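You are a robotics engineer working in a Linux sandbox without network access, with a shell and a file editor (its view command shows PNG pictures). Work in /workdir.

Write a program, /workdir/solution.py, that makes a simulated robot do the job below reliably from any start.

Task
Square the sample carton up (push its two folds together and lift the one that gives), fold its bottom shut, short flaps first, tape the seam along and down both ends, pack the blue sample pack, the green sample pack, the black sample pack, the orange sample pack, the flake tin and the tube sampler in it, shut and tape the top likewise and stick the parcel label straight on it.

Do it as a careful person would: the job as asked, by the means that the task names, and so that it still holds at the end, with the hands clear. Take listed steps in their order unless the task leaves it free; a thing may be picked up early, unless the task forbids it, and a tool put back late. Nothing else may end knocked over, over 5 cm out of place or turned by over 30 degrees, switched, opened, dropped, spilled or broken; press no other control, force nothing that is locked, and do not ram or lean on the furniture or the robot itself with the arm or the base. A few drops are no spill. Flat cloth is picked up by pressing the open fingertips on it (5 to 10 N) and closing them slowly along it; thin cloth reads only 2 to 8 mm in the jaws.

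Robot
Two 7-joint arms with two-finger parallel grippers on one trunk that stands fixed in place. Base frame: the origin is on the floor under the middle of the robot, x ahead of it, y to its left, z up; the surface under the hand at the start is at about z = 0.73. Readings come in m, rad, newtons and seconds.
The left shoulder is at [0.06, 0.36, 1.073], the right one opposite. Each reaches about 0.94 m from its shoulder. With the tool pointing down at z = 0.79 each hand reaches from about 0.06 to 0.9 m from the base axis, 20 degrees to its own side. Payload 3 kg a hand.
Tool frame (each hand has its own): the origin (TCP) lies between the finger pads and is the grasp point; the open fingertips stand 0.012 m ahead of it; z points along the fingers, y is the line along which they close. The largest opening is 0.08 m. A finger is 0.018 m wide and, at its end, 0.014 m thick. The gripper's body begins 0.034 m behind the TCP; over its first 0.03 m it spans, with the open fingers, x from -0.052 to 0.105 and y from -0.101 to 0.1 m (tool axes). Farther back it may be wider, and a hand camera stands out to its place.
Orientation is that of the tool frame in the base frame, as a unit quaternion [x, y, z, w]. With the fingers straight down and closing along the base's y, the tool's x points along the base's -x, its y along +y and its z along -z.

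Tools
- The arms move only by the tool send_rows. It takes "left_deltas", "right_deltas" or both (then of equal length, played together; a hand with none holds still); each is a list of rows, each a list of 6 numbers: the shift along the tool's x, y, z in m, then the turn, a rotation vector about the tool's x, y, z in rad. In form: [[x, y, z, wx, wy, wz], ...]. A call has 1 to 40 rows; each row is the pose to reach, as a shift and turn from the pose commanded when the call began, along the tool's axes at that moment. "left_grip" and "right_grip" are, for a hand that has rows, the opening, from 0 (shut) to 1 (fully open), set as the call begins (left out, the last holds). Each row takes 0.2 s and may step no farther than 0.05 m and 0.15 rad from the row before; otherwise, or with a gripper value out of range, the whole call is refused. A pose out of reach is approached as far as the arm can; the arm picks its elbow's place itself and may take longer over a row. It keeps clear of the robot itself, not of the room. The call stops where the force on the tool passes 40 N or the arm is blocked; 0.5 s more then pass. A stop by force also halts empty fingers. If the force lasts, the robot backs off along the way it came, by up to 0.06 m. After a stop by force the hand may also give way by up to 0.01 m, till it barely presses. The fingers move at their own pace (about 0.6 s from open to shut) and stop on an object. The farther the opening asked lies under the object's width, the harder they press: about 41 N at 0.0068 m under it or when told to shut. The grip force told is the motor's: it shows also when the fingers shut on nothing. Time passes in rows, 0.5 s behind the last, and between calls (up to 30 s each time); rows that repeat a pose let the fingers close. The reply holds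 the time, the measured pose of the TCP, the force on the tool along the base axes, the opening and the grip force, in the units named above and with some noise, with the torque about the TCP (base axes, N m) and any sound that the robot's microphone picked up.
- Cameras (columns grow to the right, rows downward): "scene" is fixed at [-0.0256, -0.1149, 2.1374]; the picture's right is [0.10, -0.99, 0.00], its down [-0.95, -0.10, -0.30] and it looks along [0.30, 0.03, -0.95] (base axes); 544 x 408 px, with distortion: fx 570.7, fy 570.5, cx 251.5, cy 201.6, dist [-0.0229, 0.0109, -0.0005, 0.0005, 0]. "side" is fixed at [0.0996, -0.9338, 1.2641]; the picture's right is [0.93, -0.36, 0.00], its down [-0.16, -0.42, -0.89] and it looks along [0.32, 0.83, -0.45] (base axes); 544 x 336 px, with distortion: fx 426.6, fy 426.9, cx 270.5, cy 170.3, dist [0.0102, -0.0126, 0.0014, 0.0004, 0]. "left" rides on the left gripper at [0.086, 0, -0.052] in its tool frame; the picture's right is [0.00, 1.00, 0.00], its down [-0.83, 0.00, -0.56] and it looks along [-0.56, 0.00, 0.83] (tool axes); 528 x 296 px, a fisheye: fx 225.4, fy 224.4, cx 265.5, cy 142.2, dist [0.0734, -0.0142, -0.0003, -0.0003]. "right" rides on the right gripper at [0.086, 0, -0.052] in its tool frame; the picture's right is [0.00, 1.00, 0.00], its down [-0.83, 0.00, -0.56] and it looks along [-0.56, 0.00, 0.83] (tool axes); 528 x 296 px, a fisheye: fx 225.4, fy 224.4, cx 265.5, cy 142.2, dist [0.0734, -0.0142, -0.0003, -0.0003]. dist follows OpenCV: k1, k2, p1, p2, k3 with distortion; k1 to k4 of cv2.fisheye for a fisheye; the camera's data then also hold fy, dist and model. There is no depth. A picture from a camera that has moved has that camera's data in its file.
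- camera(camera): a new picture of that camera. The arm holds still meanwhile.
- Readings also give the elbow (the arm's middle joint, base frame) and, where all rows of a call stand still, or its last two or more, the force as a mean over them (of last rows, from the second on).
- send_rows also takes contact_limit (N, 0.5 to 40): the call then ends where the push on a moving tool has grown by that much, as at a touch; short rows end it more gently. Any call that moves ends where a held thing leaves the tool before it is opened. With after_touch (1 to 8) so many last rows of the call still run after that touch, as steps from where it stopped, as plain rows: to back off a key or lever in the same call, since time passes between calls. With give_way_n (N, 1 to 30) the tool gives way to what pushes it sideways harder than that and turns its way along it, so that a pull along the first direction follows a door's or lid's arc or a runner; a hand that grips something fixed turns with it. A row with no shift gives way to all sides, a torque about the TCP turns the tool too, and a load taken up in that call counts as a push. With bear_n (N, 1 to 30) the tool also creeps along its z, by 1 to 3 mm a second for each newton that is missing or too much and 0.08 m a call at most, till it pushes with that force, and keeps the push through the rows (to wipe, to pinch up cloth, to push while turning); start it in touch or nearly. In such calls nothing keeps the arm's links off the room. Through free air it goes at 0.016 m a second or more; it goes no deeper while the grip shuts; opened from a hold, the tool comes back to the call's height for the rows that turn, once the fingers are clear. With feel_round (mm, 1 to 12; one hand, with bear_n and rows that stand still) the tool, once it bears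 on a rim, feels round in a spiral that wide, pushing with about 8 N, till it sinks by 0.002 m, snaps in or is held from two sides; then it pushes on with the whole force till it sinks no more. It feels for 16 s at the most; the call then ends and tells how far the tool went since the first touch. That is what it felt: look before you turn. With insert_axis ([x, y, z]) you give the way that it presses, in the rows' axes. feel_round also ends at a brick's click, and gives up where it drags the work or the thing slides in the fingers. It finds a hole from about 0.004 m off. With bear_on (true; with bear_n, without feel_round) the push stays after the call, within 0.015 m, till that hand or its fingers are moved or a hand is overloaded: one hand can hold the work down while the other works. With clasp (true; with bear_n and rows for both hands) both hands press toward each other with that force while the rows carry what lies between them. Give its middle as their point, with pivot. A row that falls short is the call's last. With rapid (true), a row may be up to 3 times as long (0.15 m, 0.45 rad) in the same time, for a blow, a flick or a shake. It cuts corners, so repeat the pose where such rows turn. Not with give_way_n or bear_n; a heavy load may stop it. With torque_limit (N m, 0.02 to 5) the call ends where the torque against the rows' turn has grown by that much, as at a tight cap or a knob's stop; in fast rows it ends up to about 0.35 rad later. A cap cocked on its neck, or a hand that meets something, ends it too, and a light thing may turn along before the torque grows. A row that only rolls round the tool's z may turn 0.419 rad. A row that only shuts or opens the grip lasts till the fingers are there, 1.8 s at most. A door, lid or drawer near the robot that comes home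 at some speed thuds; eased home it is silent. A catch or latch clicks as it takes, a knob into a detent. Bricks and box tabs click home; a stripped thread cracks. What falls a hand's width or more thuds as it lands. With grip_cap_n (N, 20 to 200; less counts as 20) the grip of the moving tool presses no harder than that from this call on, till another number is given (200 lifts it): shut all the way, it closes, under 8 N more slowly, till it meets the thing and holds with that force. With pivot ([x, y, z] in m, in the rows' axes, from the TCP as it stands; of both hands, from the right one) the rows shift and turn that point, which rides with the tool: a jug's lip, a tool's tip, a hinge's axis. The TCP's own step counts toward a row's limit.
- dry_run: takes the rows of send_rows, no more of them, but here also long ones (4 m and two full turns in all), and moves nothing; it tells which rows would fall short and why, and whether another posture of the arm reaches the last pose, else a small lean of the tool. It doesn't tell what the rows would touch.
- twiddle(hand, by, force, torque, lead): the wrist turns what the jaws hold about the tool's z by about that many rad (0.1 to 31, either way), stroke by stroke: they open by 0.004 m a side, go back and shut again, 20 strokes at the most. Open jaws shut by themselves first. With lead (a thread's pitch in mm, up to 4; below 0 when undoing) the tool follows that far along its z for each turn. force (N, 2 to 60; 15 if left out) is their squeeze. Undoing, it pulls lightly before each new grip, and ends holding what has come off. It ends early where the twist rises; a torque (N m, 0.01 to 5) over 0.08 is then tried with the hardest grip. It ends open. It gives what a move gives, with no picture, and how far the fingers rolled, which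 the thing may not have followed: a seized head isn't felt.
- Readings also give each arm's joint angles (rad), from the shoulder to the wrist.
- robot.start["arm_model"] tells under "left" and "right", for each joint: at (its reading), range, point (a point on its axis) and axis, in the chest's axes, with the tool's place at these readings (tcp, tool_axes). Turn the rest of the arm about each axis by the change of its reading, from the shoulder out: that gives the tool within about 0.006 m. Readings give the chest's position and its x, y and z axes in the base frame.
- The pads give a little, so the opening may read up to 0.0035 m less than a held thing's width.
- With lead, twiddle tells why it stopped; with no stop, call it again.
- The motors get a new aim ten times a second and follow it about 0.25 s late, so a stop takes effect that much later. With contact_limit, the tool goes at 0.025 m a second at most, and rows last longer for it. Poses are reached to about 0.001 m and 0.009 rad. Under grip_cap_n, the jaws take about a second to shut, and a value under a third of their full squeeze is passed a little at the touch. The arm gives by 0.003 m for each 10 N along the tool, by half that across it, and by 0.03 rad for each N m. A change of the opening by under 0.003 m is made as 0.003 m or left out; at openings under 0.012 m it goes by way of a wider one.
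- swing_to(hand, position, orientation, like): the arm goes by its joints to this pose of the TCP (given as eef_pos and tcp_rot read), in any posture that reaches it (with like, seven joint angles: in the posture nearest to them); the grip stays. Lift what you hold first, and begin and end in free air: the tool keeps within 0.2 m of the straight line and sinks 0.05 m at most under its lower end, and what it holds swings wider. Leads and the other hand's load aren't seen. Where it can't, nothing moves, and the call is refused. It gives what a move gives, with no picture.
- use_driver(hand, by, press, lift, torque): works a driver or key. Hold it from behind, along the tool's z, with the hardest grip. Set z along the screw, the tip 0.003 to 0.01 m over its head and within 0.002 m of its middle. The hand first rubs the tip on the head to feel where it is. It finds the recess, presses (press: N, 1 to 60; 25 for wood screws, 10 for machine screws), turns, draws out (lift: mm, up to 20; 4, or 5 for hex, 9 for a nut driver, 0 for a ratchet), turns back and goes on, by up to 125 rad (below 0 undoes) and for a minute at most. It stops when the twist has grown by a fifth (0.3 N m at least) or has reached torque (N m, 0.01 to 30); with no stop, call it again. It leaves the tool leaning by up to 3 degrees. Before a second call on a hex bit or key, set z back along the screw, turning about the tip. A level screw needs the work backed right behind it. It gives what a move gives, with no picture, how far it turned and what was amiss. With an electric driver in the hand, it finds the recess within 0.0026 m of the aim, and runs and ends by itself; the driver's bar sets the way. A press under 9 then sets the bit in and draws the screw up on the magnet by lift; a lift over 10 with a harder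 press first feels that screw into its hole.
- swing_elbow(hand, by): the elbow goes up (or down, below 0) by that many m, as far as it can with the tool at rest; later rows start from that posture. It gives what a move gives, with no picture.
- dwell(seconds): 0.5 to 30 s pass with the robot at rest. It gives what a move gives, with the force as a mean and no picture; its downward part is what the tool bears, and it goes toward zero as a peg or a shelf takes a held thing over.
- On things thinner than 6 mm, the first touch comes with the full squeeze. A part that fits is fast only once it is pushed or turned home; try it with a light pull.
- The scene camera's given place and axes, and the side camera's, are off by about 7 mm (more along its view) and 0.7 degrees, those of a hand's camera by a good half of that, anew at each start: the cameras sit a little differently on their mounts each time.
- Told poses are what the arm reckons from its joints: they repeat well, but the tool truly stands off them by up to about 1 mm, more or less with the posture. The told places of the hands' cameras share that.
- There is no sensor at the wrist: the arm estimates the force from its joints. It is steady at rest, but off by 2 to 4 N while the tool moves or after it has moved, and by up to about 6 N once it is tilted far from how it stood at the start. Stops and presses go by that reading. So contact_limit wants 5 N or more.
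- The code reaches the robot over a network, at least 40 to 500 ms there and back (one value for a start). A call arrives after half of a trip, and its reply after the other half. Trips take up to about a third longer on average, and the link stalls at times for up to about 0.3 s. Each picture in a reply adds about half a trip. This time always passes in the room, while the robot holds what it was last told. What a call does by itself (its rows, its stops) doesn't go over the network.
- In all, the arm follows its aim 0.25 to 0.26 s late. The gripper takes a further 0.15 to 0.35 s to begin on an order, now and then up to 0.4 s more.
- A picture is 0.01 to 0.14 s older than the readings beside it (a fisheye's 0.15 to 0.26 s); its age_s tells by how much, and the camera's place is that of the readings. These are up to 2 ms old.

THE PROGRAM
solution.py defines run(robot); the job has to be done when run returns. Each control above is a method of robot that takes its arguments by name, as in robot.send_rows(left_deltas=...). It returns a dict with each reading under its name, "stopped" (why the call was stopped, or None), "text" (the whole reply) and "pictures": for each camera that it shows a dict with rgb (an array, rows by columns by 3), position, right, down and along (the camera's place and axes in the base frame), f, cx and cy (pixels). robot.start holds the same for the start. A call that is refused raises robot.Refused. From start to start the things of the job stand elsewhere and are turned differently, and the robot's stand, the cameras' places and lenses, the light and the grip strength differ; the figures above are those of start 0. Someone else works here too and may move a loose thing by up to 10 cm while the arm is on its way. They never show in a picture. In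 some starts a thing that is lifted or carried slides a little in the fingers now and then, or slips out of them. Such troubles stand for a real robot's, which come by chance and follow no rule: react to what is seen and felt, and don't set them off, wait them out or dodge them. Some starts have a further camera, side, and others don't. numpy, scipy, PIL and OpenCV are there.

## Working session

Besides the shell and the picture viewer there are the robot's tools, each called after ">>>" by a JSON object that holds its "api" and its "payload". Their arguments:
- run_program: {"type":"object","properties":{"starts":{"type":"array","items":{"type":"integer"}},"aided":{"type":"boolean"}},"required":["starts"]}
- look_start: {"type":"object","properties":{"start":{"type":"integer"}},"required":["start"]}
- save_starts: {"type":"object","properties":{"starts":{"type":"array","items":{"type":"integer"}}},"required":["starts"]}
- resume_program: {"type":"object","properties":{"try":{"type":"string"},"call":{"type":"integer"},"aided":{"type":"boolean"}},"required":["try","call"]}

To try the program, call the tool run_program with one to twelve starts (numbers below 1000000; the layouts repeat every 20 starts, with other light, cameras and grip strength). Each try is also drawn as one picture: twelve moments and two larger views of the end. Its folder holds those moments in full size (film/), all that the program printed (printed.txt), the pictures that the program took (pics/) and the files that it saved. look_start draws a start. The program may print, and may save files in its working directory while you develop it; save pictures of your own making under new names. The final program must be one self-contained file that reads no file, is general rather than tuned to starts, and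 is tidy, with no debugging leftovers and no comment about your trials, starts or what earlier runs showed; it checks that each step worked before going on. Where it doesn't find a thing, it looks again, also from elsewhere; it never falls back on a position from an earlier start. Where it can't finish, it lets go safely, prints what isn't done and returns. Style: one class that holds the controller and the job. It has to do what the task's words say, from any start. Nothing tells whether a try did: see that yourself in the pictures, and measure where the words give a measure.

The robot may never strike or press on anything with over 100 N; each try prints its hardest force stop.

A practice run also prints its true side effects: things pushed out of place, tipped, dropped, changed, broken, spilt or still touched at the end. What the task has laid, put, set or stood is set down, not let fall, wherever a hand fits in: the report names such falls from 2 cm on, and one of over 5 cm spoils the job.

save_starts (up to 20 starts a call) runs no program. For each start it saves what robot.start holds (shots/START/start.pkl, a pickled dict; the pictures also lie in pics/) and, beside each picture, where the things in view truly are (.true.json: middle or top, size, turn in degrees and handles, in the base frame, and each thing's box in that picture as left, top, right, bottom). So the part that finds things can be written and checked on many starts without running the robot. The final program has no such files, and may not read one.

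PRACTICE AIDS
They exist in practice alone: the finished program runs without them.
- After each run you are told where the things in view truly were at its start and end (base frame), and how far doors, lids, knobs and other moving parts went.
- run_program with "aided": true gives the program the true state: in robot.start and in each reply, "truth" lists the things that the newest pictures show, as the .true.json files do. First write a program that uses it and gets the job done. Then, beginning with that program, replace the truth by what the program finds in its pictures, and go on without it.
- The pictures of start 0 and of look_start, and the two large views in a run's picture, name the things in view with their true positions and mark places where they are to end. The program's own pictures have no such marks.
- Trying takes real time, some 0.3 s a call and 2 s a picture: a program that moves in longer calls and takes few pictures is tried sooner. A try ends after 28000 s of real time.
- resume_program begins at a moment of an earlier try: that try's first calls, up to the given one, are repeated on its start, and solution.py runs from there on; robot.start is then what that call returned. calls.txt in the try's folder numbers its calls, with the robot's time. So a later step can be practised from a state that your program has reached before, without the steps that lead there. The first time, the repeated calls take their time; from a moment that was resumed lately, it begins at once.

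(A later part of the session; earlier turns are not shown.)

```bash
cd /workdir; cat src/p1_move.py src/p2_see.py
```

```text
class Packer:
    """The controller of the two arms, and the job that they do."""

    def __init__(self, robot):
        self.robot = robot
        self.troubles = (RuntimeError, robot.Refused)
        self.reading = dict(robot.start)
        self.aim = {hand: self.pose(hand) for hand in HANDS}
        chest, axes = np.array(robot.start['chest position']), np.array(robot.start['chest axes'])
        self.arms = {hand: dict(at=np.array(model['at']), range=np.array(model['range']),
                                point=chest + model['point'] @ axes, axis=unit(model['axis'] @ axes),
                                tcp=chest + model['tcp'] @ axes, tool=(model['tool_axes'] @ axes).T)
                     for hand, model in robot.start['arm_model'].items() if hand in HANDS}
        self.mount = {hand: np.zeros(6) for hand in HANDS}
        self.table_hue = {}
        self.things = {'table': level_block(0.6, 0, 0, TABLE - 0.1, (2, 3, 0.1))[None]}
        self.places, self.goods, self.held = {}, {}, {}
        self.carton = self.former = self.station = self.views = self.wrist_roll = None
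        self.seat, self.untaped, self.sounds = SEAT, set(LEGS), ''

    # ------------------------------------------------------------------ readings

    def pose(self, hand):
        return vec(*self.reading[hand + '_eef_pos']), Rotation.from_quat(self.reading[hand + '_tcp_rot']).as_matrix()

    def force(self, hand):
        return vec(*self.reading[hand + '_ft_force'])

    def opening(self, hand):
        return self.reading[hand + '_opening']

    def joints(self, hand):
        return vec(*self.reading[hand + '_joint angles'])

    def call(self, control, **arguments):
        reply = getattr(self.robot, control)(**arguments)
        self.reading.update(reply)
        self.sounds += reply.get('text', '').partition('heard:')[2].partition('\n')[0]
        return reply

    # ------------------------------------------------------------------ planning

    def forward(self, hand, postures):
        """For each posture: the tool's place and axes, and a point on each joint's axis with that axis."""
        arm = self.arms[hand]
        turn, shift, points, lines = np.tile(np.eye(3), (len(postures), 1, 1)), np.zeros((len(postures), 3)), [], []
        for point, axis, angle in zip(arm['point'], arm['axis'], (postures - arm['at']).T[..., None, None]):
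            cross = np.cross(np.eye(3), axis)
            points.append(turn @ point + shift)
            lines.append(turn @ axis)
            turn = turn @ (np.eye(3) + np.sin(angle) * cross + (1 - np.cos(angle)) * (cross @ cross))
            shift = points[-1] - turn @ point
        return turn @ arm['tcp'] + shift, turn @ arm['tool'], np.stack(points, 1), np.stack(lines, 1)

    def solve(self, hand, places, axes, postures, lift):
        """Postures near the given ones that reach the poses, with the elbow lifted or not, and their room to the joints' ends."""
        low, high = self.arms[hand]['range'].T
        for remaining in range(30 if lift else 9, 0, -1):
            at, turned, points, lines = self.forward(hand, postures)
            miss = np.c_[places - at, 0.15 * np.cross(turned, axes, axis=1).sum(2)]
            slopes = np.concatenate([np.cross(lines, at[:, None] - points), 0.3 * lines], 2)
            ease = -0.3 * ((2 * postures - low - high) / (high - low)) ** (7 if lift else 21)
            ease[:, :3] += lift * np.cross(lines[:, :3], points[:, 3:4] - points[:, :3])[..., 2]
            ease *= remaining > 3
            rest = miss[..., None] - slopes.transpose(0, 2, 1) @ ease[..., None]
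            change = ease + (slopes @ np.linalg.solve(slopes.transpose(0, 2, 1) @ slopes + 1e-4 * np.eye(6), rest))[..., 0]
            change *= np.minimum(1, 0.4 / (np.abs(change).max(1, keepdims=True) + 1e-9))
            postures = np.clip(postures + change, low, high)
        reached = (np.linalg.norm(miss, axis=1) < 0.002) & ((turned * axes).sum((1, 2)) > 2.9)
        return postures, np.where(reached, np.minimum(postures - low, high - postures).min(1), -1)

    def balls(self, hand, postures):
        """Middles of the balls that fill the hand and the arm; the last is the elbow."""
        at, turned, points, lines = self.forward(hand, postures)
        forearm = lines[:, 4] * np.sign(((points[:, 4] - points[:, 3]) * lines[:, 4]).sum(1, keepdims=True))
        links = [points[:, 5] - forearm * back - lines[:, 5] * inward * OUTWARD[hand][1] for back, inward, _ in ARM_BALLS]
        links += [points[:, 2] * 0.6 + points[:, 1] * 0.4, points[:, 3]]
        return np.concatenate([at[:, None] + HAND_BALLS[:, :3] @ turned.transpose(0, 2, 1), np.stack(links, 1)], 1)

    def radii(self, hand):
        return LADEN if self.held.get(hand) == 'gun' else BARE

    def clearance(self, points):
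        """How far each point is from the nearest of the things that stand around."""
        blocks = np.concatenate(list(self.things.values()))
        beyond = np.abs(np.einsum('bij,...bj->...bi', blocks[:, 1:4], points[..., None, :] - blocks[:, 0])) - blocks[:, 4]
        return np.linalg.norm(np.maximum(beyond, 0), axis=-1).min(-1)

    def rate(self, hand, ways, seeds=SEEDS):
        """For each way of a hand: how much room it leaves, the posture to begin in, and the track of the balls."""
        postures, room, firsts, tracks = np.tile(seeds, (len(ways), 1)), np.inf, None, []
        for poses in zip(*ways):
            places, axes = (np.repeat(part, len(seeds), 0) for part in zip(*poses))
            postures, slack = self.solve(hand, places, axes, postures, seeds is SEEDS and not tracks)
            firsts = postures if firsts is None else firsts
            tracks.append(self.balls(hand, postures))
            gap = (self.clearance(tracks[-1]) - self.radii(hand)).min(1)
            room = np.minimum.reduce([room + 0 * gap, np.where(slack < 0.02, -2, slack / 0.3), gap / 0.03 + 0.3,
                                      (tracks[-1][:, -1, 2] - 1.05) / 0.1])
        effort = np.abs(firsts - self.joints(hand)).sum(1)
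        best = (np.minimum(room, 1) - 0.01 * effort).reshape(len(ways), -1).argmax(1) + np.arange(len(ways)) * len(seeds)
        return np.minimum(room[best], 1), firsts[best], np.array(tracks)[:, best]

    def rate_plans(self, plans, from_here=False, alone=False):
        """The room that each plan, a way for one hand or both, leaves to joints' ends, things and the other arm."""
        rooms, postures = [], {}
        tracks = {hand: self.balls(hand, self.joints(hand)[None])[None] for hand in HANDS}
        for hand in plans[0]:
            seeds = self.joints(hand)[None] if from_here else SEEDS
            room, postures[hand], tracks[hand] = self.rate(hand, [plan[hand] for plan in plans], seeds)
            rooms.append(room)
        if not alone or len(postures) == 2:
            for left, right in zip(*np.broadcast_arrays(tracks['left'], tracks['right'])):
                gaps = np.linalg.norm(left[:, :, None] - right[:, None], axis=3) - self.radii('right') - self.radii('left')[:, None]
                rooms.append(gaps.min((1, 2)) / 0.03 + 0.5)
        return np.min(rooms, 0), postures

    def rank(self, build, variants, alone=True, enough=0.8):
        """The few variants whose plans leave most room; of those that leave enough, the first ones."""
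        variants = list(variants)
        if not variants:
            raise RuntimeError('there is no room')
        plans, room = [build(*variant) for variant in variants], np.full(len(variants), -2.0)
        for batch in np.array_split(np.arange(len(plans)), 1 + len(plans) // 32):
            for hands in {frozenset(plans[index]) for index in batch}:
                alike = [index for index in batch if set(plans[index]) == hands]
                room[alike] = self.rate_plans([plans[index] for index in alike], alone=alone)[0]
            if room.max() >= enough:
                break
        order = np.argsort(0.1 * np.linspace(0, 1, len(room)) - np.minimum(room, enough))[:4]
        self.note('rank', variants[order[0]], room[order])
        if room[order[0]] < -0.5:
            raise RuntimeError('it is out of reach')
        return [variants[index] for index in order if room[index] >= min(0.4, room[order[0]])]

    # ------------------------------------------------------------------ moving

    def move(self, plan, grip=None, step=0.045, turn=0.14, rest=0, **options):
        """Take one hand or both through their poses. Tells whether a touch ended it."""
        rows = filled({hand: [self.aim[hand], *way] + [way[-1]] * rest for hand, way in plan.items()}, step, turn)
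        grips = grip if isinstance(grip, dict) else dict.fromkeys(plan, grip)
        options.update({hand + '_grip': float(width / 0.08) for hand, width in grips.items() if width is not None})
        for first in range(0, len(rows[next(iter(plan))]), 40):
            for hand, way in portion(rows, first, first + 40).items():
                place, axes = self.aim[hand]
                options[hand + '_deltas'] = [np.r_[(p - place) @ axes, rotvec(axes.T @ a)].tolist() for p, a in way]
            reply = self.call('send_rows', **options)
            short = 'out of reach' in reply['text']
            for hand, way in portion(rows, first, first + 40).items():
                self.aim[hand] = self.pose(hand) if short or reply['stopped'] or 'bear_n' in options else way[-1]
            if 'as much as was asked' in (reply['stopped'] or ''):
                return True
            self.held = {hand: thing for hand, thing in self.held.items() if f'({hand} hand): the held thing left' not in reply['text']}
            if short or reply['stopped']:
                raise RuntimeError(reply['stopped'] or 'a pose was out of reach')
        return False

    def shift(self, hand, by, **options):
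        return self.move({hand: [shifted(self.aim[hand], by)]}, **options)

    def squeeze(self, hand, width):
        self.move({hand: [self.aim[hand]]}, grip=width, rest=5)
        return self.opening(hand)

    def release(self, hand, width):
        self.held.pop(hand, None)
        self.squeeze(hand, width)

    def bear(self, hand, force, within=0.022):
        """Press down with this force, on what must lie so near, and go on doing so."""
        start, axes = self.aim[hand]
        self.move({hand: [(start, axes)]}, rest=11, bear_n=force, bear_on=True, insert_axis=(-axes[2]).tolist())
        if np.linalg.norm(self.aim[hand][0] - start) > within:
            raise RuntimeError('the carton was not under the hand')

    def swing(self, hand, way):
        """Go by the joints to a place over the start of a way, in a posture from which all of it can be done."""
        high = vec(*way[0][0][:2], max(way[0][0][2], CLEAR))
        plans = [{hand: [(high + aside, way[0][1]), *way]} for aside in (OUTWARD[hand] * 0.1, *BOWS / 2)]
        rooms, postures = self.rate_plans(plans)
        self.rise(hand)
        for pick in np.argsort(-np.minimum(rooms, 0.3), kind='stable')[:6]:
            place, axes = plans[pick][hand][0]
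            with suppress(self.robot.Refused):
                self.call('swing_to', hand=hand, position=place.tolist(), like=postures[hand][pick].tolist(),
                          orientation=Rotation.from_matrix(axes).as_quat().tolist())
                self.aim[hand] = self.pose(hand)
                return
        raise RuntimeError('the arm found no way')

    def lift_elbows(self, hands):
        """Elbows drift aside as the arms move; the plans count on their being up."""
        for hand in hands:
            now, (place, axes) = self.joints(hand)[None], self.pose(hand)
            best = self.solve(hand, place[None], axes[None], now, True)[0]
            if abs(best - now)[0, 2] > 0.25:
                self.note('elbow', now, best)
                self.call('swing_elbow', hand=hand, by=0.004 + float(np.ptp(self.balls(hand, np.r_[now, best])[:, -1, 2])))
                self.note('elbow', self.joints(hand))

    def glide(self, plan, grip=None):
        """Go to where a plan begins, straight or in a bow, if all of it can be done from there."""
        self.lift_elbows(plan)
        straight = filled({hand: [self.aim[hand], way[0]] for hand, way in plan.items()}, 0.04, 0.13)
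        routes = [{hand: [shifted(pose, bow * np.sin(np.pi * (index + 1) / len(way))) for index, pose in enumerate(way)]
                   for hand, way in straight.items()} for bow in BOWS]
        rest = filled(plan, 0.2, 0.5)
        rooms = self.rate_plans([{hand: route[hand][::-2][::-1] + rest[hand] for hand in plan} for route in routes], True)[0]
        good = rooms >= min(0.4, self.rate_plans([plan], alone=True)[0][0] - 0.1)
        if good.any():
            self.move(routes[good.argmax()], grip)
            self.lift_elbows(plan)
            self.aim.update({hand: self.pose(hand) for hand in plan})
        return good.any()

    def rise(self, hand):
        place, axes = self.aim[hand]
        if place[2] < CLEAR - 0.02:
            self.glide({hand: [(vec(*place[:2], CLEAR), axes)]})

    def park(self, hand):
        home = {hand: [(vec(0.42, 0, 1.1) + OUTWARD[hand] * 0.5, frame(-Z, -X))]}
        if np.linalg.norm(self.aim[hand][0] - home[hand][0][0]) > 0.02:
            self.rise(hand)
            if not self.glide(home):
                self.swing(hand, home[hand])
                self.move(home)

    def approach(self, plan, grip=None, holding=()):
        """Bring the hands through free air to where a plan begins. Hands that are holding stay."""
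        if not self.glide(plan, grip):
            idle = [hand for hand in HANDS if hand not in plan and hand not in holding]
            for hand in idle + list(plan)[1:]:
                self.park(hand)
            if not (idle and self.glide(plan, grip)):
                for hand, way in plan.items():
                    self.swing(hand, way)
                self.move(portion(plan, 0, 1), grip)

    def begin(self, build, variants, grip=None, holding=()):
        """Bring the hands to the start of the best variant of a plan, rather one that needs no swing. Gives that plan."""
        plans = [build(*variant) for variant in self.rank(build, variants, alone=not holding)]
        for plan in plans:
            if self.glide(plan, grip):
                return plan
        self.approach(plans[0], grip, holding)
        return plans[0]

    # ------------------------------------------------------------------ seeing

    def read_picture(self, name, picture):
        """A picture with its colours told from the table top's, and a mask of what is free to see."""
        rgb = cv2.GaussianBlur(picture['rgb'].astype(np.float32), (0, 0), 0.6)
        log = np.log(rgb + 8)
        hue = np.dstack([log[..., 0] - log[..., 1], log[..., 2] - log[..., 1]])
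        rows, columns = np.indices(hue.shape[:2])
        free = np.ones(hue.shape[:2], bool)
        if name in HANDS:
            aside, below = np.abs(columns - picture['cx']), rows - picture['cy']
            fingers = (below > 0.26 * picture['f']) & (aside > (self.opening(name) - 0.01) * 4.8 * picture['f'])
            if self.reading[name + '_grip_force'] > 1.5 and self.opening(name) > 0.04:
                fingers |= (below > -0.2 * picture['f']) & (aside < 0.42 * picture['f'])
            free = ~fingers & (np.hypot(aside, below) < 1.12 * picture['f'])
        green = free & (np.abs(hue - (-0.16, -0.11)) < (0.11, 0.13)).all(2) & (rgb[..., 1] > 45)
        if green.mean() > 0.06 or name not in self.table_hue:
            self.table_hue[name] = np.median(hue[green], 0) if green.any() else vec(-0.16, -0.11)
        level = np.median(rgb[..., 1][green]) if green.any() else 110
        return dict(picture, name=name, free=free, hue=(hue - self.table_hue[name]).astype(np.float32),
                    light=log[..., 1] - np.float32(np.log(level + 8)))

    def camera_pose(self, view, mount=None):
        """A camera's place and axes, put right by what is known of how it sits on its mount."""
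        mount = self.mount.get(view['name'], np.zeros(6)) if mount is None else mount
        axes = np.column_stack([view['right'], view['down'], view['along']])
        return view['position'] + axes @ mount[:3], axes @ Rotation.from_rotvec(mount[3:]).as_matrix()

    def project(self, view, points, mount=None):
        eye, axes = self.camera_pose(view, mount)
        x, y, z = np.moveaxis((points - eye) @ axes, -1, 0)
        k = view['dist']
        if view.get('model') == 'fisheye':
            radius = np.hypot(x, y) + 1e-12
            angle = np.minimum(np.arctan2(radius, z), 1.5)
            scale = angle * np.polyval([*k[3::-1], 1], angle ** 2) / radius
        else:
            z = np.maximum(z, 0.01)
            scale = np.polyval([k[1], k[0], 1], (x * x + y * y) / z ** 2) / z
        return np.stack([view['cx'] + view['f'] * x * scale, view['cy'] + view['fy'] * y * scale], -1)

    @staticmethod
    def sample(image, pixels):
        flat = pixels.reshape(-1, pixels.shape[-2], 2).astype(np.float32)
        values = cv2.remap(image.astype(np.float32), flat, None, cv2.INTER_LINEAR)
        return values.reshape(pixels.shape[:-1] + image.shape[2:])

    def values_at(self, views, measure, points):
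        """A measure of the pictures at points in the room, and whether any picture shows them."""
        total = seen = 0
        for view in views:
            pixels = self.project(view, points)
            free = self.sample(view['free'], pixels) > 0.99
            total, seen = total + free * self.sample(measure(view), pixels), seen + free
        return total / np.maximum(seen, 1), seen > 0

    @staticmethod
    def hued(view, hue, spread):
        return np.exp(-((view['hue'] - np.float32(hue)) ** 2).sum(2) / (2 * spread ** 2))

    def brown(self, view):
        """1 on card, wood and all that is redder, 0 on the table top."""
        return np.clip(view['hue'] @ vec(*CARD_HUE) / (vec(*CARD_HUE) ** 2).sum(), 0, 1.2)

    def search(self, views, measure, height, size, around, reach, yaws, step=0.003, rim=0.012, taken=()):
        """The place and turn at which a level rectangle holds most of a measure, and its rim least, away from places taken."""
        span = np.arange(0, reach + np.hypot(*size[:2]) / 2 + rim, step)
        span = np.r_[-span[:0:-1], span]
        grid = np.stack(np.broadcast_arrays(around[0] + span, around[1] + span[:, None], height), -1)
        values, seen = self.values_at(views, measure, grid)
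        layers = np.dstack([values * seen, seen]).astype(np.float32)
        inner = tuple(2 * int(s / step / 2) + 1 for s in size[:2])
        outer = tuple(n + 2 * int(round(rim / step)) for n in inner)
        middle, best = len(span) // 2, (-np.inf, None)
        for yaw in yaws:
            turned = cv2.warpAffine(layers, cv2.getRotationMatrix2D((middle, middle), yaw, 1), layers.shape[:2])
            inside = cv2.boxFilter(turned, -1, inner, normalize=False)
            border = cv2.boxFilter(turned, -1, outer, normalize=False) - inside
            score = inside[..., 0] / np.prod(inner) - border[..., 0] / np.maximum(border[..., 1], 1)
            score[np.hypot(span, span[:, None]) > reach] = -np.inf
            places = around[:2] + heading(yaw)[:2] * span[:, None] + heading(yaw + 90)[:2] * span[:, None, None]
            for place in taken:
                score[np.linalg.norm(places - place[:2], axis=2) < 0.04] = -np.inf
            if score.max() > best[0]:
                best = (score.max(), vec(*places.reshape(-1, 2)[score.argmax()], yaw))
        return best

    def outline_points(self, view, blocks, mount, spacing):
        """Points on the blocks' outline in a view: block, place in it, pixel, and the way out there."""
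        owners, places, runs = [], [], []
        for owner, halves in enumerate(blocks[:, 4]):
            for axis in np.flatnonzero(halves > spacing / 2):
                count = int(2 * halves[axis] / spacing)
                edge = [(t, a, b) for t in (2 * np.arange(count) + 1) / count - 1 for a in (-1, 1) for b in (-1, 1)]
                places.append(np.roll(edge, axis, 1))
                owners += [owner] * len(edge)
                runs += [blocks[owner, 1 + axis]] * len(edge)
        owners, places, runs = np.array(owners), np.vstack(places), np.array(runs)
        points = self.block_points(blocks, owners, places)
        eye = self.camera_pose(view, mount)[0]
        aside = np.cross(unit(points - eye), runs)
        slanted = np.linalg.norm(aside, axis=1) > 0.3
        aside = unit(aside + 1e-9)
        one, other = (meets(eye, points + aside * gap - eye, blocks) for gap in (0.0002, -0.0002))
        aside *= np.where(one, -1, 1)[:, None]
        keep = slanted & (one != other) & ~meets(eye, points + aside * 0.007 - eye, blocks)
        pixels, ahead, beside = (self.project(view, (points + shift)[keep], mount)
                                 for shift in (0, runs * 0.001, aside * 0.001))
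        out = unit(ahead - pixels + 1e-12) @ [[0, 1], [-1, 0]]
        out *= np.sign(((beside - pixels) * out).sum(1, keepdims=True))
        return owners[keep], places[keep], pixels, out

    @staticmethod
    def block_points(blocks, owners, places):
        return blocks[owners, 0] + np.einsum('ni,nij->nj', places * blocks[owners, 4], blocks[owners, 1:4])

    def edge_offsets(self, view, image, pixels, out, reach):
        """How far out from each pixel the image steps down, how high the step is, and if it can be seen."""
        offsets = np.arange(-reach - 2, reach + 2.01, 0.5)
        lines = pixels[:, None] + offsets[:, None] * out[:, None]
        sideways = (out @ [[0, 1], [-1, 0]])[:, None]
        profile, bright = (np.mean([self.sample(layer, lines + sideways * s) for s in (-1.2, 0, 1.2)], 0)
                           for layer in (image, np.exp(view['light'])))
        free = self.sample(view['free'], lines).min(1) > 0.99
        steps, sharp = (sum(line[:, 4 - k:-4 - k] - line[:, 4 + k:len(offsets) - 4 + k] for k in (1, 2, 3, 4)) / 4
                        for line in (profile, profile * bright))
        offsets = offsets[4:-4]
        peak = (steps * np.exp(-(offsets / reach) ** 2 / 2)).argmax(1)
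        near = np.abs(offsets - offsets[peak, None]) < 1.6
        # Hue alone puts an edge too far toward its darker side; weighted by brightness it does not.
        weights = near * (np.maximum(sharp - 0.6 * (sharp * near).max(1, keepdims=True), 0) + 1e-6)
        return weights @ offsets / weights.sum(1), (steps * near).max(1), free

    def fit(self, views, measure, shape, start, spread, reaches=(8, 5, 3, 2), spacing=0.008, calibrate=False):
        """Fit the outline of shape(*values) to the edges of a measure of the pictures.

        Gives the values, and the share of the outline in view that lies on such an edge.
        With calibrate, the cameras' seats on their mounts are fitted too.
        """
        names = sorted({view['name'] for view in views})
        count = len(start)
        prior = np.concatenate([start] + [np.zeros(6) if calibrate else self.mount[name] for name in names])
        spread = np.r_[spread, [0.003, 0.003, 0.007, 0.006, 0.006, 0.006] * len(names) * calibrate]
        values, images, share = prior.copy(), [measure(view) for view in views], 0

        def mount(view, trial):
            return trial[count:].reshape(-1, 6)[names.index(view['name'])]

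        for reach in reaches:
            blocks, found, shown = shape(*values[:count]), [], 0
            for view, image in zip(views, images):
                owners, places, pixels, out = self.outline_points(view, blocks, mount(view, values), spacing)
                if len(owners):
                    offsets, heights, free = self.edge_offsets(view, image, pixels, out, reach)
                    good = free & (heights > 0.2)
                    shown += free.sum()
                    found.append((view, owners[good], places[good], (pixels + offsets[:, None] * out)[good], out[good]))
            if sum(len(entry[1]) for entry in found) < 6:
                return values[:count], 0

            def misses(trial):
                blocks = shape(*trial[:count])
                return np.concatenate([((self.project(view, self.block_points(blocks, owners, places), mount(view, trial))
                                         - edge) * out).sum(1) for view, owners, places, edge, out in found])

            miss = misses(values)
            nudges = np.eye(len(spread), len(values)) * spread[:, None] * 0.01
            slopes = np.column_stack([misses(values + nudge) - miss for nudge in nudges]) * 100
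            away, change = (values - prior)[:len(spread)] / spread, np.zeros(len(spread))
            for width in np.geomspace(reach, max(reach / 5, 0.5), 6):
                weighted = slopes.T / (1 + ((miss + slopes @ change) / width) ** 2) ** 2
                change = -np.linalg.solve(weighted @ slopes + np.eye(len(spread)), weighted @ miss + away)
            values[:len(spread)] += change * spread
            share = (np.abs(miss + slopes @ change) < 1.2).sum() / max(shown, 1)
        if calibrate:
            self.mount.update(zip(names, values[count:].reshape(-1, 6)))
        return values[:count], share
```

```bash
cd /workdir; cat src/p3_find.py src/p4_job.py
```

```text
    def seek(self, views, measure, shape, start, reach, turns, step=0.01):
        """Shift and turn shape(x, y, yaw, ...) to where a measure is highest within its outline and lowest without."""
        span = np.arange(-reach, reach + 1e-6, step)
        shifts = np.array([(x, y, 0) for x in span for y in span if np.hypot(x, y) <= reach + 1e-6])
        scores = np.zeros((len(turns), len(shifts)))
        for view, (row, turn) in product(views, enumerate(turns)):
            blocks = shape(*start[:2], start[2] + turn, *start[3:])
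            owners, places, _, out = self.outline_points(view, blocks, None, 0.025)
            if len(owners):
                pixels = self.project(view, self.block_points(blocks, owners, places) + shifts[:, None])
                for gap in (-6, -2.5, 2.5, 6):
                    free = self.sample(view['free'], pixels + out * gap) * self.sample(view['free'], pixels - out * gap)
                    scores[row] -= np.sign(gap) * (free * self.sample(measure(view), pixels + out * gap)).mean(1)
        row, column = np.unravel_index(scores.argmax(), scores.shape)
        return start + np.r_[shifts[column, :2], turns[row], np.zeros(len(start) - 3)]

    # ------------------------------------------------------------------ finding things

    @staticmethod
    def painted(view, *paints):
        """1 where the nearest of the known colours is one of these."""
        if 'paints' not in view:
            apart = (np.dstack([view['hue'], view['light']])[:, :, None] - np.float32([*PAINTS.values()])) * (1, 1, 0.25)
            nearness = np.exp(-(apart ** 2).sum(3) / 0.03) + 1e-30
            view['paints'] = dict(zip(PAINTS, np.moveaxis(nearness / nearness.sum(2, keepdims=True), 2, 0)))
        return sum(view['paints'][paint] for paint in set(paints))

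    def foreign(self, view):
        """1 on whatever has neither the table top's colour nor that of wood and card."""
        return 1 - np.maximum(self.hued(view, CARD_HUE, 0.13), self.hued(view, (0, 0), 0.07))

    def red(self, view):
        return np.clip((view['hue'][..., 0] - 0.45) / 0.3, 0, 1) * np.clip((view['hue'][..., 1] + 0.35) / 0.2, 0, 1)

    def white(self, view):
        return np.clip(view['light'] / 0.4, 0, 1.2) * self.hued(view, WHITE_HUE, 0.2)

    def picture(self, hand):
        return self.read_picture(hand, self.call('camera', camera=hand)['pictures'][hand])

    def look(self, targets, azimuths, tilt, distance):
        """Views of a target for each hand that has one, from the first side that is well within reach (mirrored for the right hand)."""
        def build(azimuth):
            return {hand: [viewpoint(target, azimuth * OUTWARD[hand][1], tilt, distance)] for hand, target in targets.items()}

        self.begin(build, zip(azimuths), 0.08)
        return [self.picture(hand) for hand in targets]

    def find_flat_carton(self, views, around, reach):
        """Middle of the lower long wall and the turn toward the fold that gives, or None."""
        size = (LENGTH + WIDTH + CARD, WALL + 2 * FLAP)
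        score, (x, y, yaw) = self.search(views, self.brown, TABLE + 0.008, size, around, reach, range(0, 180, 3), 0.005, 0.015)
        if score < 0.45:
            return None
        # The slit between the upper flaps lies nearer to the fold that stays.
        slits = np.array([[[vec(x, y, TABLE + 0.008) + spin(Z, yaw + turn) @ (along, across, 0)
                            for across in np.r_[-0.12:-0.06:0.005, 0.06:0.12:0.005]]
                           for along in np.arange(-0.05, -0.02, 0.001)] for turn in (0, 180)])
        light = self.values_at(views, lambda view: view['light'], slits)[0].mean(2)
        yaw += 180 * (light.min(1) - np.median(light, 1)).argmin()
        return vec(*(vec(x, y, 0) - heading(yaw) * WIDTH / 2)[:2], wrap(yaw), 2)

    def find_board(self, views, around):
        def covered(view):
            return 1 - self.hued(view, (0, 0), 0.1)

        guess = self.search(views, covered, TABLE + BOARD[2], BOARD, around, 0.15, range(0, 180, 3), 0.005, 0.015)[1]
        return self.fit(views, covered, flat_blocks(TABLE, BOARD), guess, (0.005, 0.005, 3), (5, 3, 2))[0]

    def find_goods(self, views, item, around, reach, foot=None):
        """Place and turn of one of the goods and the height that it lies at, or None. Down in the carton, it is harder to make out."""
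        name, size, paint, least, _ = item
        sure = 0.7 if foot else 1

        def looks(view):
            return self.painted(view, paint, 'white') + self.painted(view, paint) * 0.15 / least * (paint != 'white')

        taken = [place for other, place in self.goods.items() if other != name and place is not None]
        score, guess = self.search(views, looks, (foot or TABLE + BOARD[2]) + size[2], size, around, reach, range(0, 180, 5),
                                   rim=0.009, taken=taken)
        on_board = meets(vec(*guess[:2], 1), -Z[None], flat_blocks(TABLE, BOARD)(*self.places['board']))[0]
        foot = foot or TABLE + BOARD[2] * on_board
        place, share = self.fit(views, self.foreign, flat_blocks(foot, size), guess, (0.005, 0.005, 4), (4, 3, 2), 0.005)
        top = vec(*place[:2], foot + size[2]) + np.array(list(product(*np.outer(size[:2], np.linspace(-0.45, 0.45, 12)), [0]))) @ spin(Z, -place[2])
        marked = self.values_at(views, lambda view: self.painted(view, paint), top)[0].mean()
        self.note(name, place, score, share, marked)
        return np.r_[place, foot] if score > 0.58 * sure and share > 0.45 * sure and marked > least * sure else None

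    def find_gun(self, views, around, reach):
        """Place of the red disc on the tape gun's roll and the gun's turn, or None."""
        score, guess = self.search(views, self.red, GUN_LEVEL + 0.023, (0.055, 0.055), around, reach, (0,), rim=0.02)
        guess = self.seek(views, self.red, gun_blocks, guess, 0.005, range(-180, 180, 6), 0.005)
        place, share = self.fit(views, self.red, gun_blocks, guess, (0.01, 0.01, 5), (6, 4, 3, 2), 0.006)
        self.note('gun', place, score, share)
        return place if score > 0.4 and share > 0.4 else None

    def find_label(self, views, around, reach, height=FEEDER, yaw=0):
        """Place of the label's middle and its turn, or None."""
        score, guess = self.search(views, self.white, TABLE + height, LABEL, around, reach, yaw + np.arange(-45, 46, 3))
        place, share = self.fit(views, self.white, flat_blocks(TABLE + height, (*LABEL, 0.0004)), guess,
                                (0.005, 0.005, 4), (4, 3, 2), 0.005)
        self.note('label', place, score, share)
        return place if score > 0.4 and share > 0.4 else None

    def find_leaflet(self, views, around):
        guess = self.seek(views, self.white, leaflet_blocks, vec(*around[:2], 0), 0.15, range(-20, 21, 4), 0.0125)
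        return self.fit(views, self.white, leaflet_blocks, guess, (0.02, 0.02, 5), (6, 4, 3), 0.015)[0]

    def note(self, *items):
        pass

    # ------------------------------------------------------------------ surveying

    def survey(self):
        """Find the flat carton, fit the hand cameras' seats on its outline, and find what stands around it."""
        for ahead in (0.47, 0.38, 0.58):
            self.approach({hand: [(vec(ahead, 0, 1.23) + OUTWARD[hand] * 0.22, lean(X, 15, -X))] for hand in HANDS}, 0.08)
            above = [self.picture(hand) for hand in HANDS]
            guess = self.find_flat_carton(above, vec(ahead + 0.08, -0.05), 0.3)
            if guess is None:
                continue
            middle = vec(*guess[:2], TABLE) + heading(guess[2]) * WIDTH / 2
            views = self.look({hand: middle + OUTWARD[hand] * 0.27 for hand in HANDS}, (180, 150), 0, 0.3)
            views += self.look(dict.fromkeys(HANDS, middle), (98, 125), 0, 0.42)
            carton, share = self.fit(views, self.brown, carton_shape, guess, (0.02, 0.02, 5, 0.01), (9, 6, 4, 3, 2, 2), calibrate=True)
            self.note('flat', carton, share, self.mount)
            self.places = {'board': self.find_board(above[:1] + views[:1], middle + Y * 0.3),
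                           'gun': self.find_gun(views[1::2], middle - Y * 0.25, 0.2),
                           'label': self.find_label(above[1:] + views[1:2], middle - Y * 0.42, 0.2)}
            if share > 0.6 and all(place is not None for place in self.places.values()):
                self.places['leaflet'] = self.find_leaflet(above, vec(self.places['board'][0] + 0.225, middle[1] + 0.05))
                self.note(self.places)
                self.carton = self.former = carton
                return self.mark_things()

    def mark_things(self):
        """Put blocks round the things that the arms have to keep clear of."""
        gun, label = self.places['gun'], self.places['label']
        self.things.update(
            board=flat_blocks(TABLE, (*BOARD[:2], 0.04))(*self.places['board']),
            gun=np.array([level_block(*gun[:2], gun[2] + turn, TABLE, (0.102, 0.06, 0.055)) for turn in (0, 60, 120)]
                         + [level_block(*(gun - spin(Z, gun[2]) @ (0.04, 0.026, 0))[:2], gun[2], TABLE, (0.3, 0.04, 0.045))]),
            feeder=flat_blocks(TABLE, (0.14, 0.12, FEEDER))(*(label + heading(label[2]) * 0.02)),
            leaflet=leaflet_blocks(*self.places['leaflet'], 0.15))

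    def choose_place(self, stages, yaws, from_board=0.25):
        """Where between the board and the gun the carton is to stand, and how turned, for every stage to be within reach."""
        board, gun = self.places['board'], self.places['gun']
        feet = [vec(x, y, TABLE) for x in board[0] + np.arange(-0.075, 0.07, 0.025)
                for y in np.arange(board[1] - from_board, gun[1] + 0.2, -0.025)]
        ring = np.array([heading(angle) * 0.147 + Z * 0.035 for angle in range(0, 360, 10)])
        places = list(product([foot for foot in feet if self.clearance(foot + ring).min() > 0.005], yaws))
        if not places:
            raise RuntimeError('there is no room for the carton')
        plans, room, log = [stages(foot, heading(yaw)) for foot, yaw in places], np.ones(len(places)), []
        kept = np.arange(len(places))
        while (options := [next(plans[index], None) for index in kept])[0]:
            rooms = self.rate_plans(sum(options, []), alone=True)[0].reshape(len(kept), -1).max(1)
            room[kept] = np.minimum(room[kept], rooms) + 0.02 * rooms
            log.append(dict(zip(kept, rooms)))
            kept = kept[np.argsort(-room[kept])][:max(8, int(min(len(kept) * 0.6, (room[kept] > 0.1).sum())))]
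        self.note('places', len(places), places[kept[0]], np.array([l[kept[0]] for l in log]).round(1))
        foot, yaw = places[kept[0]]
        return vec(*foot[:2], yaw)

    # ------------------------------------------------------------------ watching the carton

    def carton_axes(self):
        """The middle of the standing carton's rim, and the directions along and across its seam."""
        along = heading(self.carton[2])
        return vec(*self.carton[:2], TABLE + self.carton[RIM]), along, np.cross(Z, along)

    def expect(self, part, value):
        """The next moves are to change the carton so; the next look tells whether they did."""
        self.former, self.carton = self.carton, self.carton.copy()
        self.carton[part] = value

    def fit_carton(self, views, guess, turns=range(-24, 25, 6)):
        """Fit the carton where it is expected and, if it is not there, wherever it may have been moved."""
        spread = (0.01, 0.01, 4, 3, 10, 10, 10, 10, 1e-6) if len(guess) > RIM else (0.01, 0.01, 4, 8 if guess[CORNER] > 5 else 0.01)
        fit = partial(self.fit, views, self.brown, carton_shape, spread=spread, reaches=(10, 6, 4, 3, 2))
        fits = [fit(guess)]
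        if fits[0][1] < 0.6:
            fits.append(fit(self.seek(views, self.brown, carton_shape, guess, 0.13, turns)))
        self.note('carton', *[part for pair in fits for part in pair])
        return max(fits, key=itemgetter(1))

    def see_carton(self):
        """Look at the carton with the empty hands, and from other sides if it is not made out."""
        hands = [hand for hand in HANDS if hand not in self.held]
        for attempt in range(3):
            middle = carton_shape(*self.carton)[:, 0].mean(0)
            self.views = self.look(dict.fromkeys(hands, middle), (120, 90, 150, 60)[attempt:], 0, 0.38 + 0.03 * attempt)
            values, share = self.fit_carton(self.views, self.carton, range(-90, 90, 6))
            if self.former is not self.carton:
                before, rival = self.fit_carton(self.views, self.former)
                values, share = (before, rival) if rival > share + 0.05 else (values, share)
            if share > 0.45:
                self.carton = self.former = values
                return
        raise RuntimeError('the carton was not found')

    def confirm_carton(self, hands):
        """Just before the hands come down: a look from where they are, in case the carton has been moved."""
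        self.views = [self.picture(hand) for hand in hands]
        values, share = self.fit_carton(self.views, self.carton)
        if share > 0.55 and np.linalg.norm(values[:2] - self.carton[:2]) > 0.012:
            self.expect(slice(3), values[:3])
            raise RuntimeError('the carton has been moved')
        return values if share > 0.6 else self.carton

    def is_at(self, place, within=0.012):
        """Whether the carton's middle, and its ends as to their turn, are so near to where they would be at the place."""
        turn = np.radians(wrap(self.carton[2] - place[2], 180))
        return max(np.linalg.norm(self.carton[:2] - place[:2]), abs(turn) * LENGTH * 0.6) < within

    # ------------------------------------------------------------------ setting the carton up

    def make_room(self):
        """Slide the flat carton, if need be, till the fingers fit in at both folds. Tells which hand pushes, and its tilt."""
        outline = [(ahead, aside, 0.02) for ahead, half in ((-0.137, 0.045), (0.298, 0.016), (0.262, 0.13), (-0.112, 0.13))
                   for aside in np.linspace(-half, half, 9)]
        for _ in range(3):
            root, axes = vec(*self.carton[:2], TABLE), spin(Z, self.carton[2])
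            shifts = sorted(product(np.r_[-0.01:0.02:0.005, 0.02:0.09:0.02], np.arange(-4, 5) * 0.015, [0]), key=np.linalg.norm)
            gaps = self.clearance(root + (np.array(shifts)[:, None] + outline) @ axes.T).min(1)
            shifts = [axes @ shift for shift, gap in zip(shifts, gaps) if gap > 0.001 + 0.002 * any(np.round(shift, 4))]
            shift, *pushing = self.rank(
                lambda by, *rest: {hand: way[2::4] for hand, way in squaring_plan(self.carton + np.r_[by, 0], *rest).items()},
                product(shifts, HANDS[::-1], (12, -12)), enough=0.25)[0]
            if np.linalg.norm(shift) < 0.001:
                return pushing
            self.drag(root + axes @ (WIDTH / 2, 0, 0.008), shift)
        raise RuntimeError('there is no room at the folds')

    def drag(self, point, shift):
        def build(hand, turn):
            return {hand: pressing(point, heading(turn), 0, 1) + pressing(point + shift, heading(turn), 0, 1)[1:]}

        (hand, way), = self.begin(build, product(HANDS, (180, 90, 270)), 0.08).items()
        self.move({hand: way[1:2]})
        self.bear(hand, 8)
        self.expect(slice(2), self.carton[:2] + shift[:2])
        self.shift(hand, shift, step=0.008, bear_n=8)
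        self.shift(hand, Z * 0.05)
        self.see_carton()

    def square_up(self):
        """Push the folds together, lift the one that gives, and bend the creases on till the carton stays square."""
        pusher, tilt = self.make_room()
        root, along = vec(*self.carton[:2], TABLE), heading(self.carton[2])
        stop, plan = OTHER[pusher], squaring_plan(self.carton, pusher, tilt)
        self.approach(plan, {pusher: 0, stop: 0.064})
        self.confirm_carton(HANDS)
        self.move(portion(plan, 1, 2), rest=1)
        if self.move(portion(plan, 2, 3), step=0.006, contact_limit=7):
            raise RuntimeError('something lies beside a fold')
        self.expect(CORNER, 40)
        self.move(portion(plan, 3, 4), step=0.004, rest=1)
        self.move(portion(plan, 4), step=0.008)
        self.bear(pusher, 24)
        top = shifted((self.aim[pusher][0], frame(-Z, -along)), -along * 0.125)
        top[0][2] = TABLE + WIDTH + 2 * CARD + TIP
        self.move({stop: [shifted(self.aim[stop], Z * 0.02 - along * 0.008), shifted(top, Z * 0.03 - along * 0.19), shifted(top, Z * 0.03)]})
        self.move({stop: [shifted(top, Z * 0.003)]}, step=0.01)
        self.bear(stop, 22)
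        self.move({pusher: [shifted(self.aim[pusher], Z * 0.01 + along * 0.01), shifted(self.aim[pusher], Z * 0.12 + along * 0.06)]})
        self.carton[:2] += along[:2] * ((top[0] - root) @ along + 0.014)
        self.overbend(stop, 99)

    def overbend(self, hand, corner):
        """With the fingertips on the upper wall, bend the carton on as far as it goes, and let it spring back."""
        def way(angles, lifts):
            return [shifted(start, (along * np.cos(angle) + Z * np.sin(angle) - slant) * WIDTH + Z * lift)
                    for angle, lift in zip(np.radians(angles), lifts)]

        start, along = self.aim[hand], heading(self.carton[2])
        slant = along * np.cos(np.radians(corner)) + Z * np.sin(np.radians(corner))
        self.expect(CORNER, 90)
        self.move({hand: way(np.linspace(corner, 135, 6), np.linspace(0, 0.001, 6))}, step=0.008)
        self.call('dwell', seconds=10)
        self.move({hand: way((128, 120, 110, 100, 100), (0.002, 0.004, 0.007, 0.01, 0.06))}, step=0.01)
        self.see_carton()

    def stand_up(self):
        """Stand the squared carton on its top flaps where every later step is within reach."""
        self.station = self.choose_place(partial(station_stages, self.carton), range(15, 70, 5))
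        foot, along = vec(*self.station[:2], TABLE), heading(self.station[2])
        (hand, way), = self.begin(partial(stand_up_plan, self.carton, foot, along), PINCHES, 0.032).items()
        self.confirm_carton([hand])
        self.move({hand: way[1:2]})
        self.move({hand: way[2:3]}, step=0.015, rest=1)
        if self.squeeze(hand, 0) < 0.001:
            raise RuntimeError('the flap was not caught')
        self.carton = vec(*self.station, 90, 0, 0, 0, 0, HIGH_RIM)
        self.move({hand: way[3:-1]}, step=0.025, turn=0.1)
        self.move({hand: way[-1:]}, step=0.008, rest=1)
        self.squeeze(hand, 0.032)
        self.shift(hand, -self.aim[hand][1][:, 2] * 0.05)
        self.see_carton()

    # ------------------------------------------------------------------ folding

    def work_astride(self, flaps, points, seconds, leave, angle=None, goal=None, apart=0):
        """Both hands go through the points at the long flaps or the short ones, stay so long and leave by other points.

        The flaps should then rest at the angle. With a goal, the hands slide the carton there before they leave.
        """
        def build(side, *stages):
            plans = [astride(vec(*place[:2], TABLE + self.carton[RIM]), heading(place[2] + side), points, apart) for place, points in stages]
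            return {hand: [pose for plan in plans for pose in plan[hand]] for hand in HANDS}

        start = self.carton[:3].copy()
        goal = start if goal is None or self.is_at(goal) else vec(*goal[:2], start[2] + wrap(goal[2] - start[2], 180))
        slide = [(place, points[-1:]) for place in np.linspace(start, goal, 6)[1:] if goal is not start]
        side, = self.rank(lambda side: build(side, (start, points), *slide), zip((90, 270) if flaps is LONG else (0, 180)))[0]
        plan = build(side, (start, points))
        self.approach(build(side, (start, points), *slide), 0 if apart else 0.048)
        self.confirm_carton(HANDS)
        self.expect(flaps, self.carton[flaps] if angle is None else angle)
        self.move(portion(plan, 1, 2), step=0.02)
        self.move(portion(plan, 2), step=0.008)
        self.call('dwell', seconds=seconds)
        if slide:
            self.carton[:3] = goal
            self.move(build(side, *slide), step=0.008, turn=0.05, rest=1)
        self.move(build(side, (goal, leave)), step=0.025)
        self.see_carton()

    def spread_flaps(self, flaps, goal=None):
        """Bend the long flaps or the short ones out of the way."""
        half = (WIDTH if flaps is LONG else LENGTH) / 2
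        self.work_astride(flaps, spreading(half), 1, [(half + 0.05, 0.13, 20)], -58, goal)

    def fold_short_flaps(self):
        """Bend the short flaps of the empty carton in so far that they stay down."""
        self.work_astride(SHORT, closing(LENGTH / 2, 0.028, 15) + [(0.074, -0.034, 15)], 10, [(0.08, 0.02, 15), (0.15, 0.13, 10)], 80)

    def fold_long_flaps(self):
        """Where the long flaps meet the edges of the short ones, these slip down only if they are given time."""
        points = closing(WIDTH / 2, 0.088, 30)
        points[5:8] = *np.linspace(points[5], points[6], 45), *np.linspace(points[6], points[7], 30)
        self.work_astride(LONG, points, 10, CLOSED_FLAPS_LEFT, 45, self.station, 10)

    def fold_top(self):
        """Fold the short flaps in, and hold them down on the goods while the long ones go over them."""
        if self.carton[SHORT].max() > 0:
            self.spread_flaps(LONG, self.station)
        elif not self.is_at(self.station):
            self.work_astride(LONG, FLAP_HOLD, 0.5, FLAP_HOLD[:1], goal=self.station)
        rim, along, across = self.carton_axes()
        end, side, holder = self.rank(partial(folding_plan, rim, along, across), FOLDS)[0]
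        plan = astride(rim, along * end * OUTWARD[holder][1], closing(LENGTH / 2, 0.088, 15) + [(0.074, -0.004, 15)])
        self.approach(plan, 0.048)
        self.confirm_carton(HANDS)
        self.move(portion(plan, 1, 2), step=0.02)
        self.move(portion(plan, 2), step=0.008)
        self.carton[SHORT] = 55
        self.call('dwell', seconds=8)
        self.expect(LONG, 45)
        for hand, way, grip, step, force in long_flap_stages(rim, along, across, end, side, holder):
            self.move({hand: way}, grip, step)
            if force:
                self.bear(hand, force)
        self.call('dwell', seconds=10)
        self.move(astride(rim, across * side * OUTWARD[holder][1], CLOSED_FLAPS_LEFT), step=0.02)
        self.see_carton()
```

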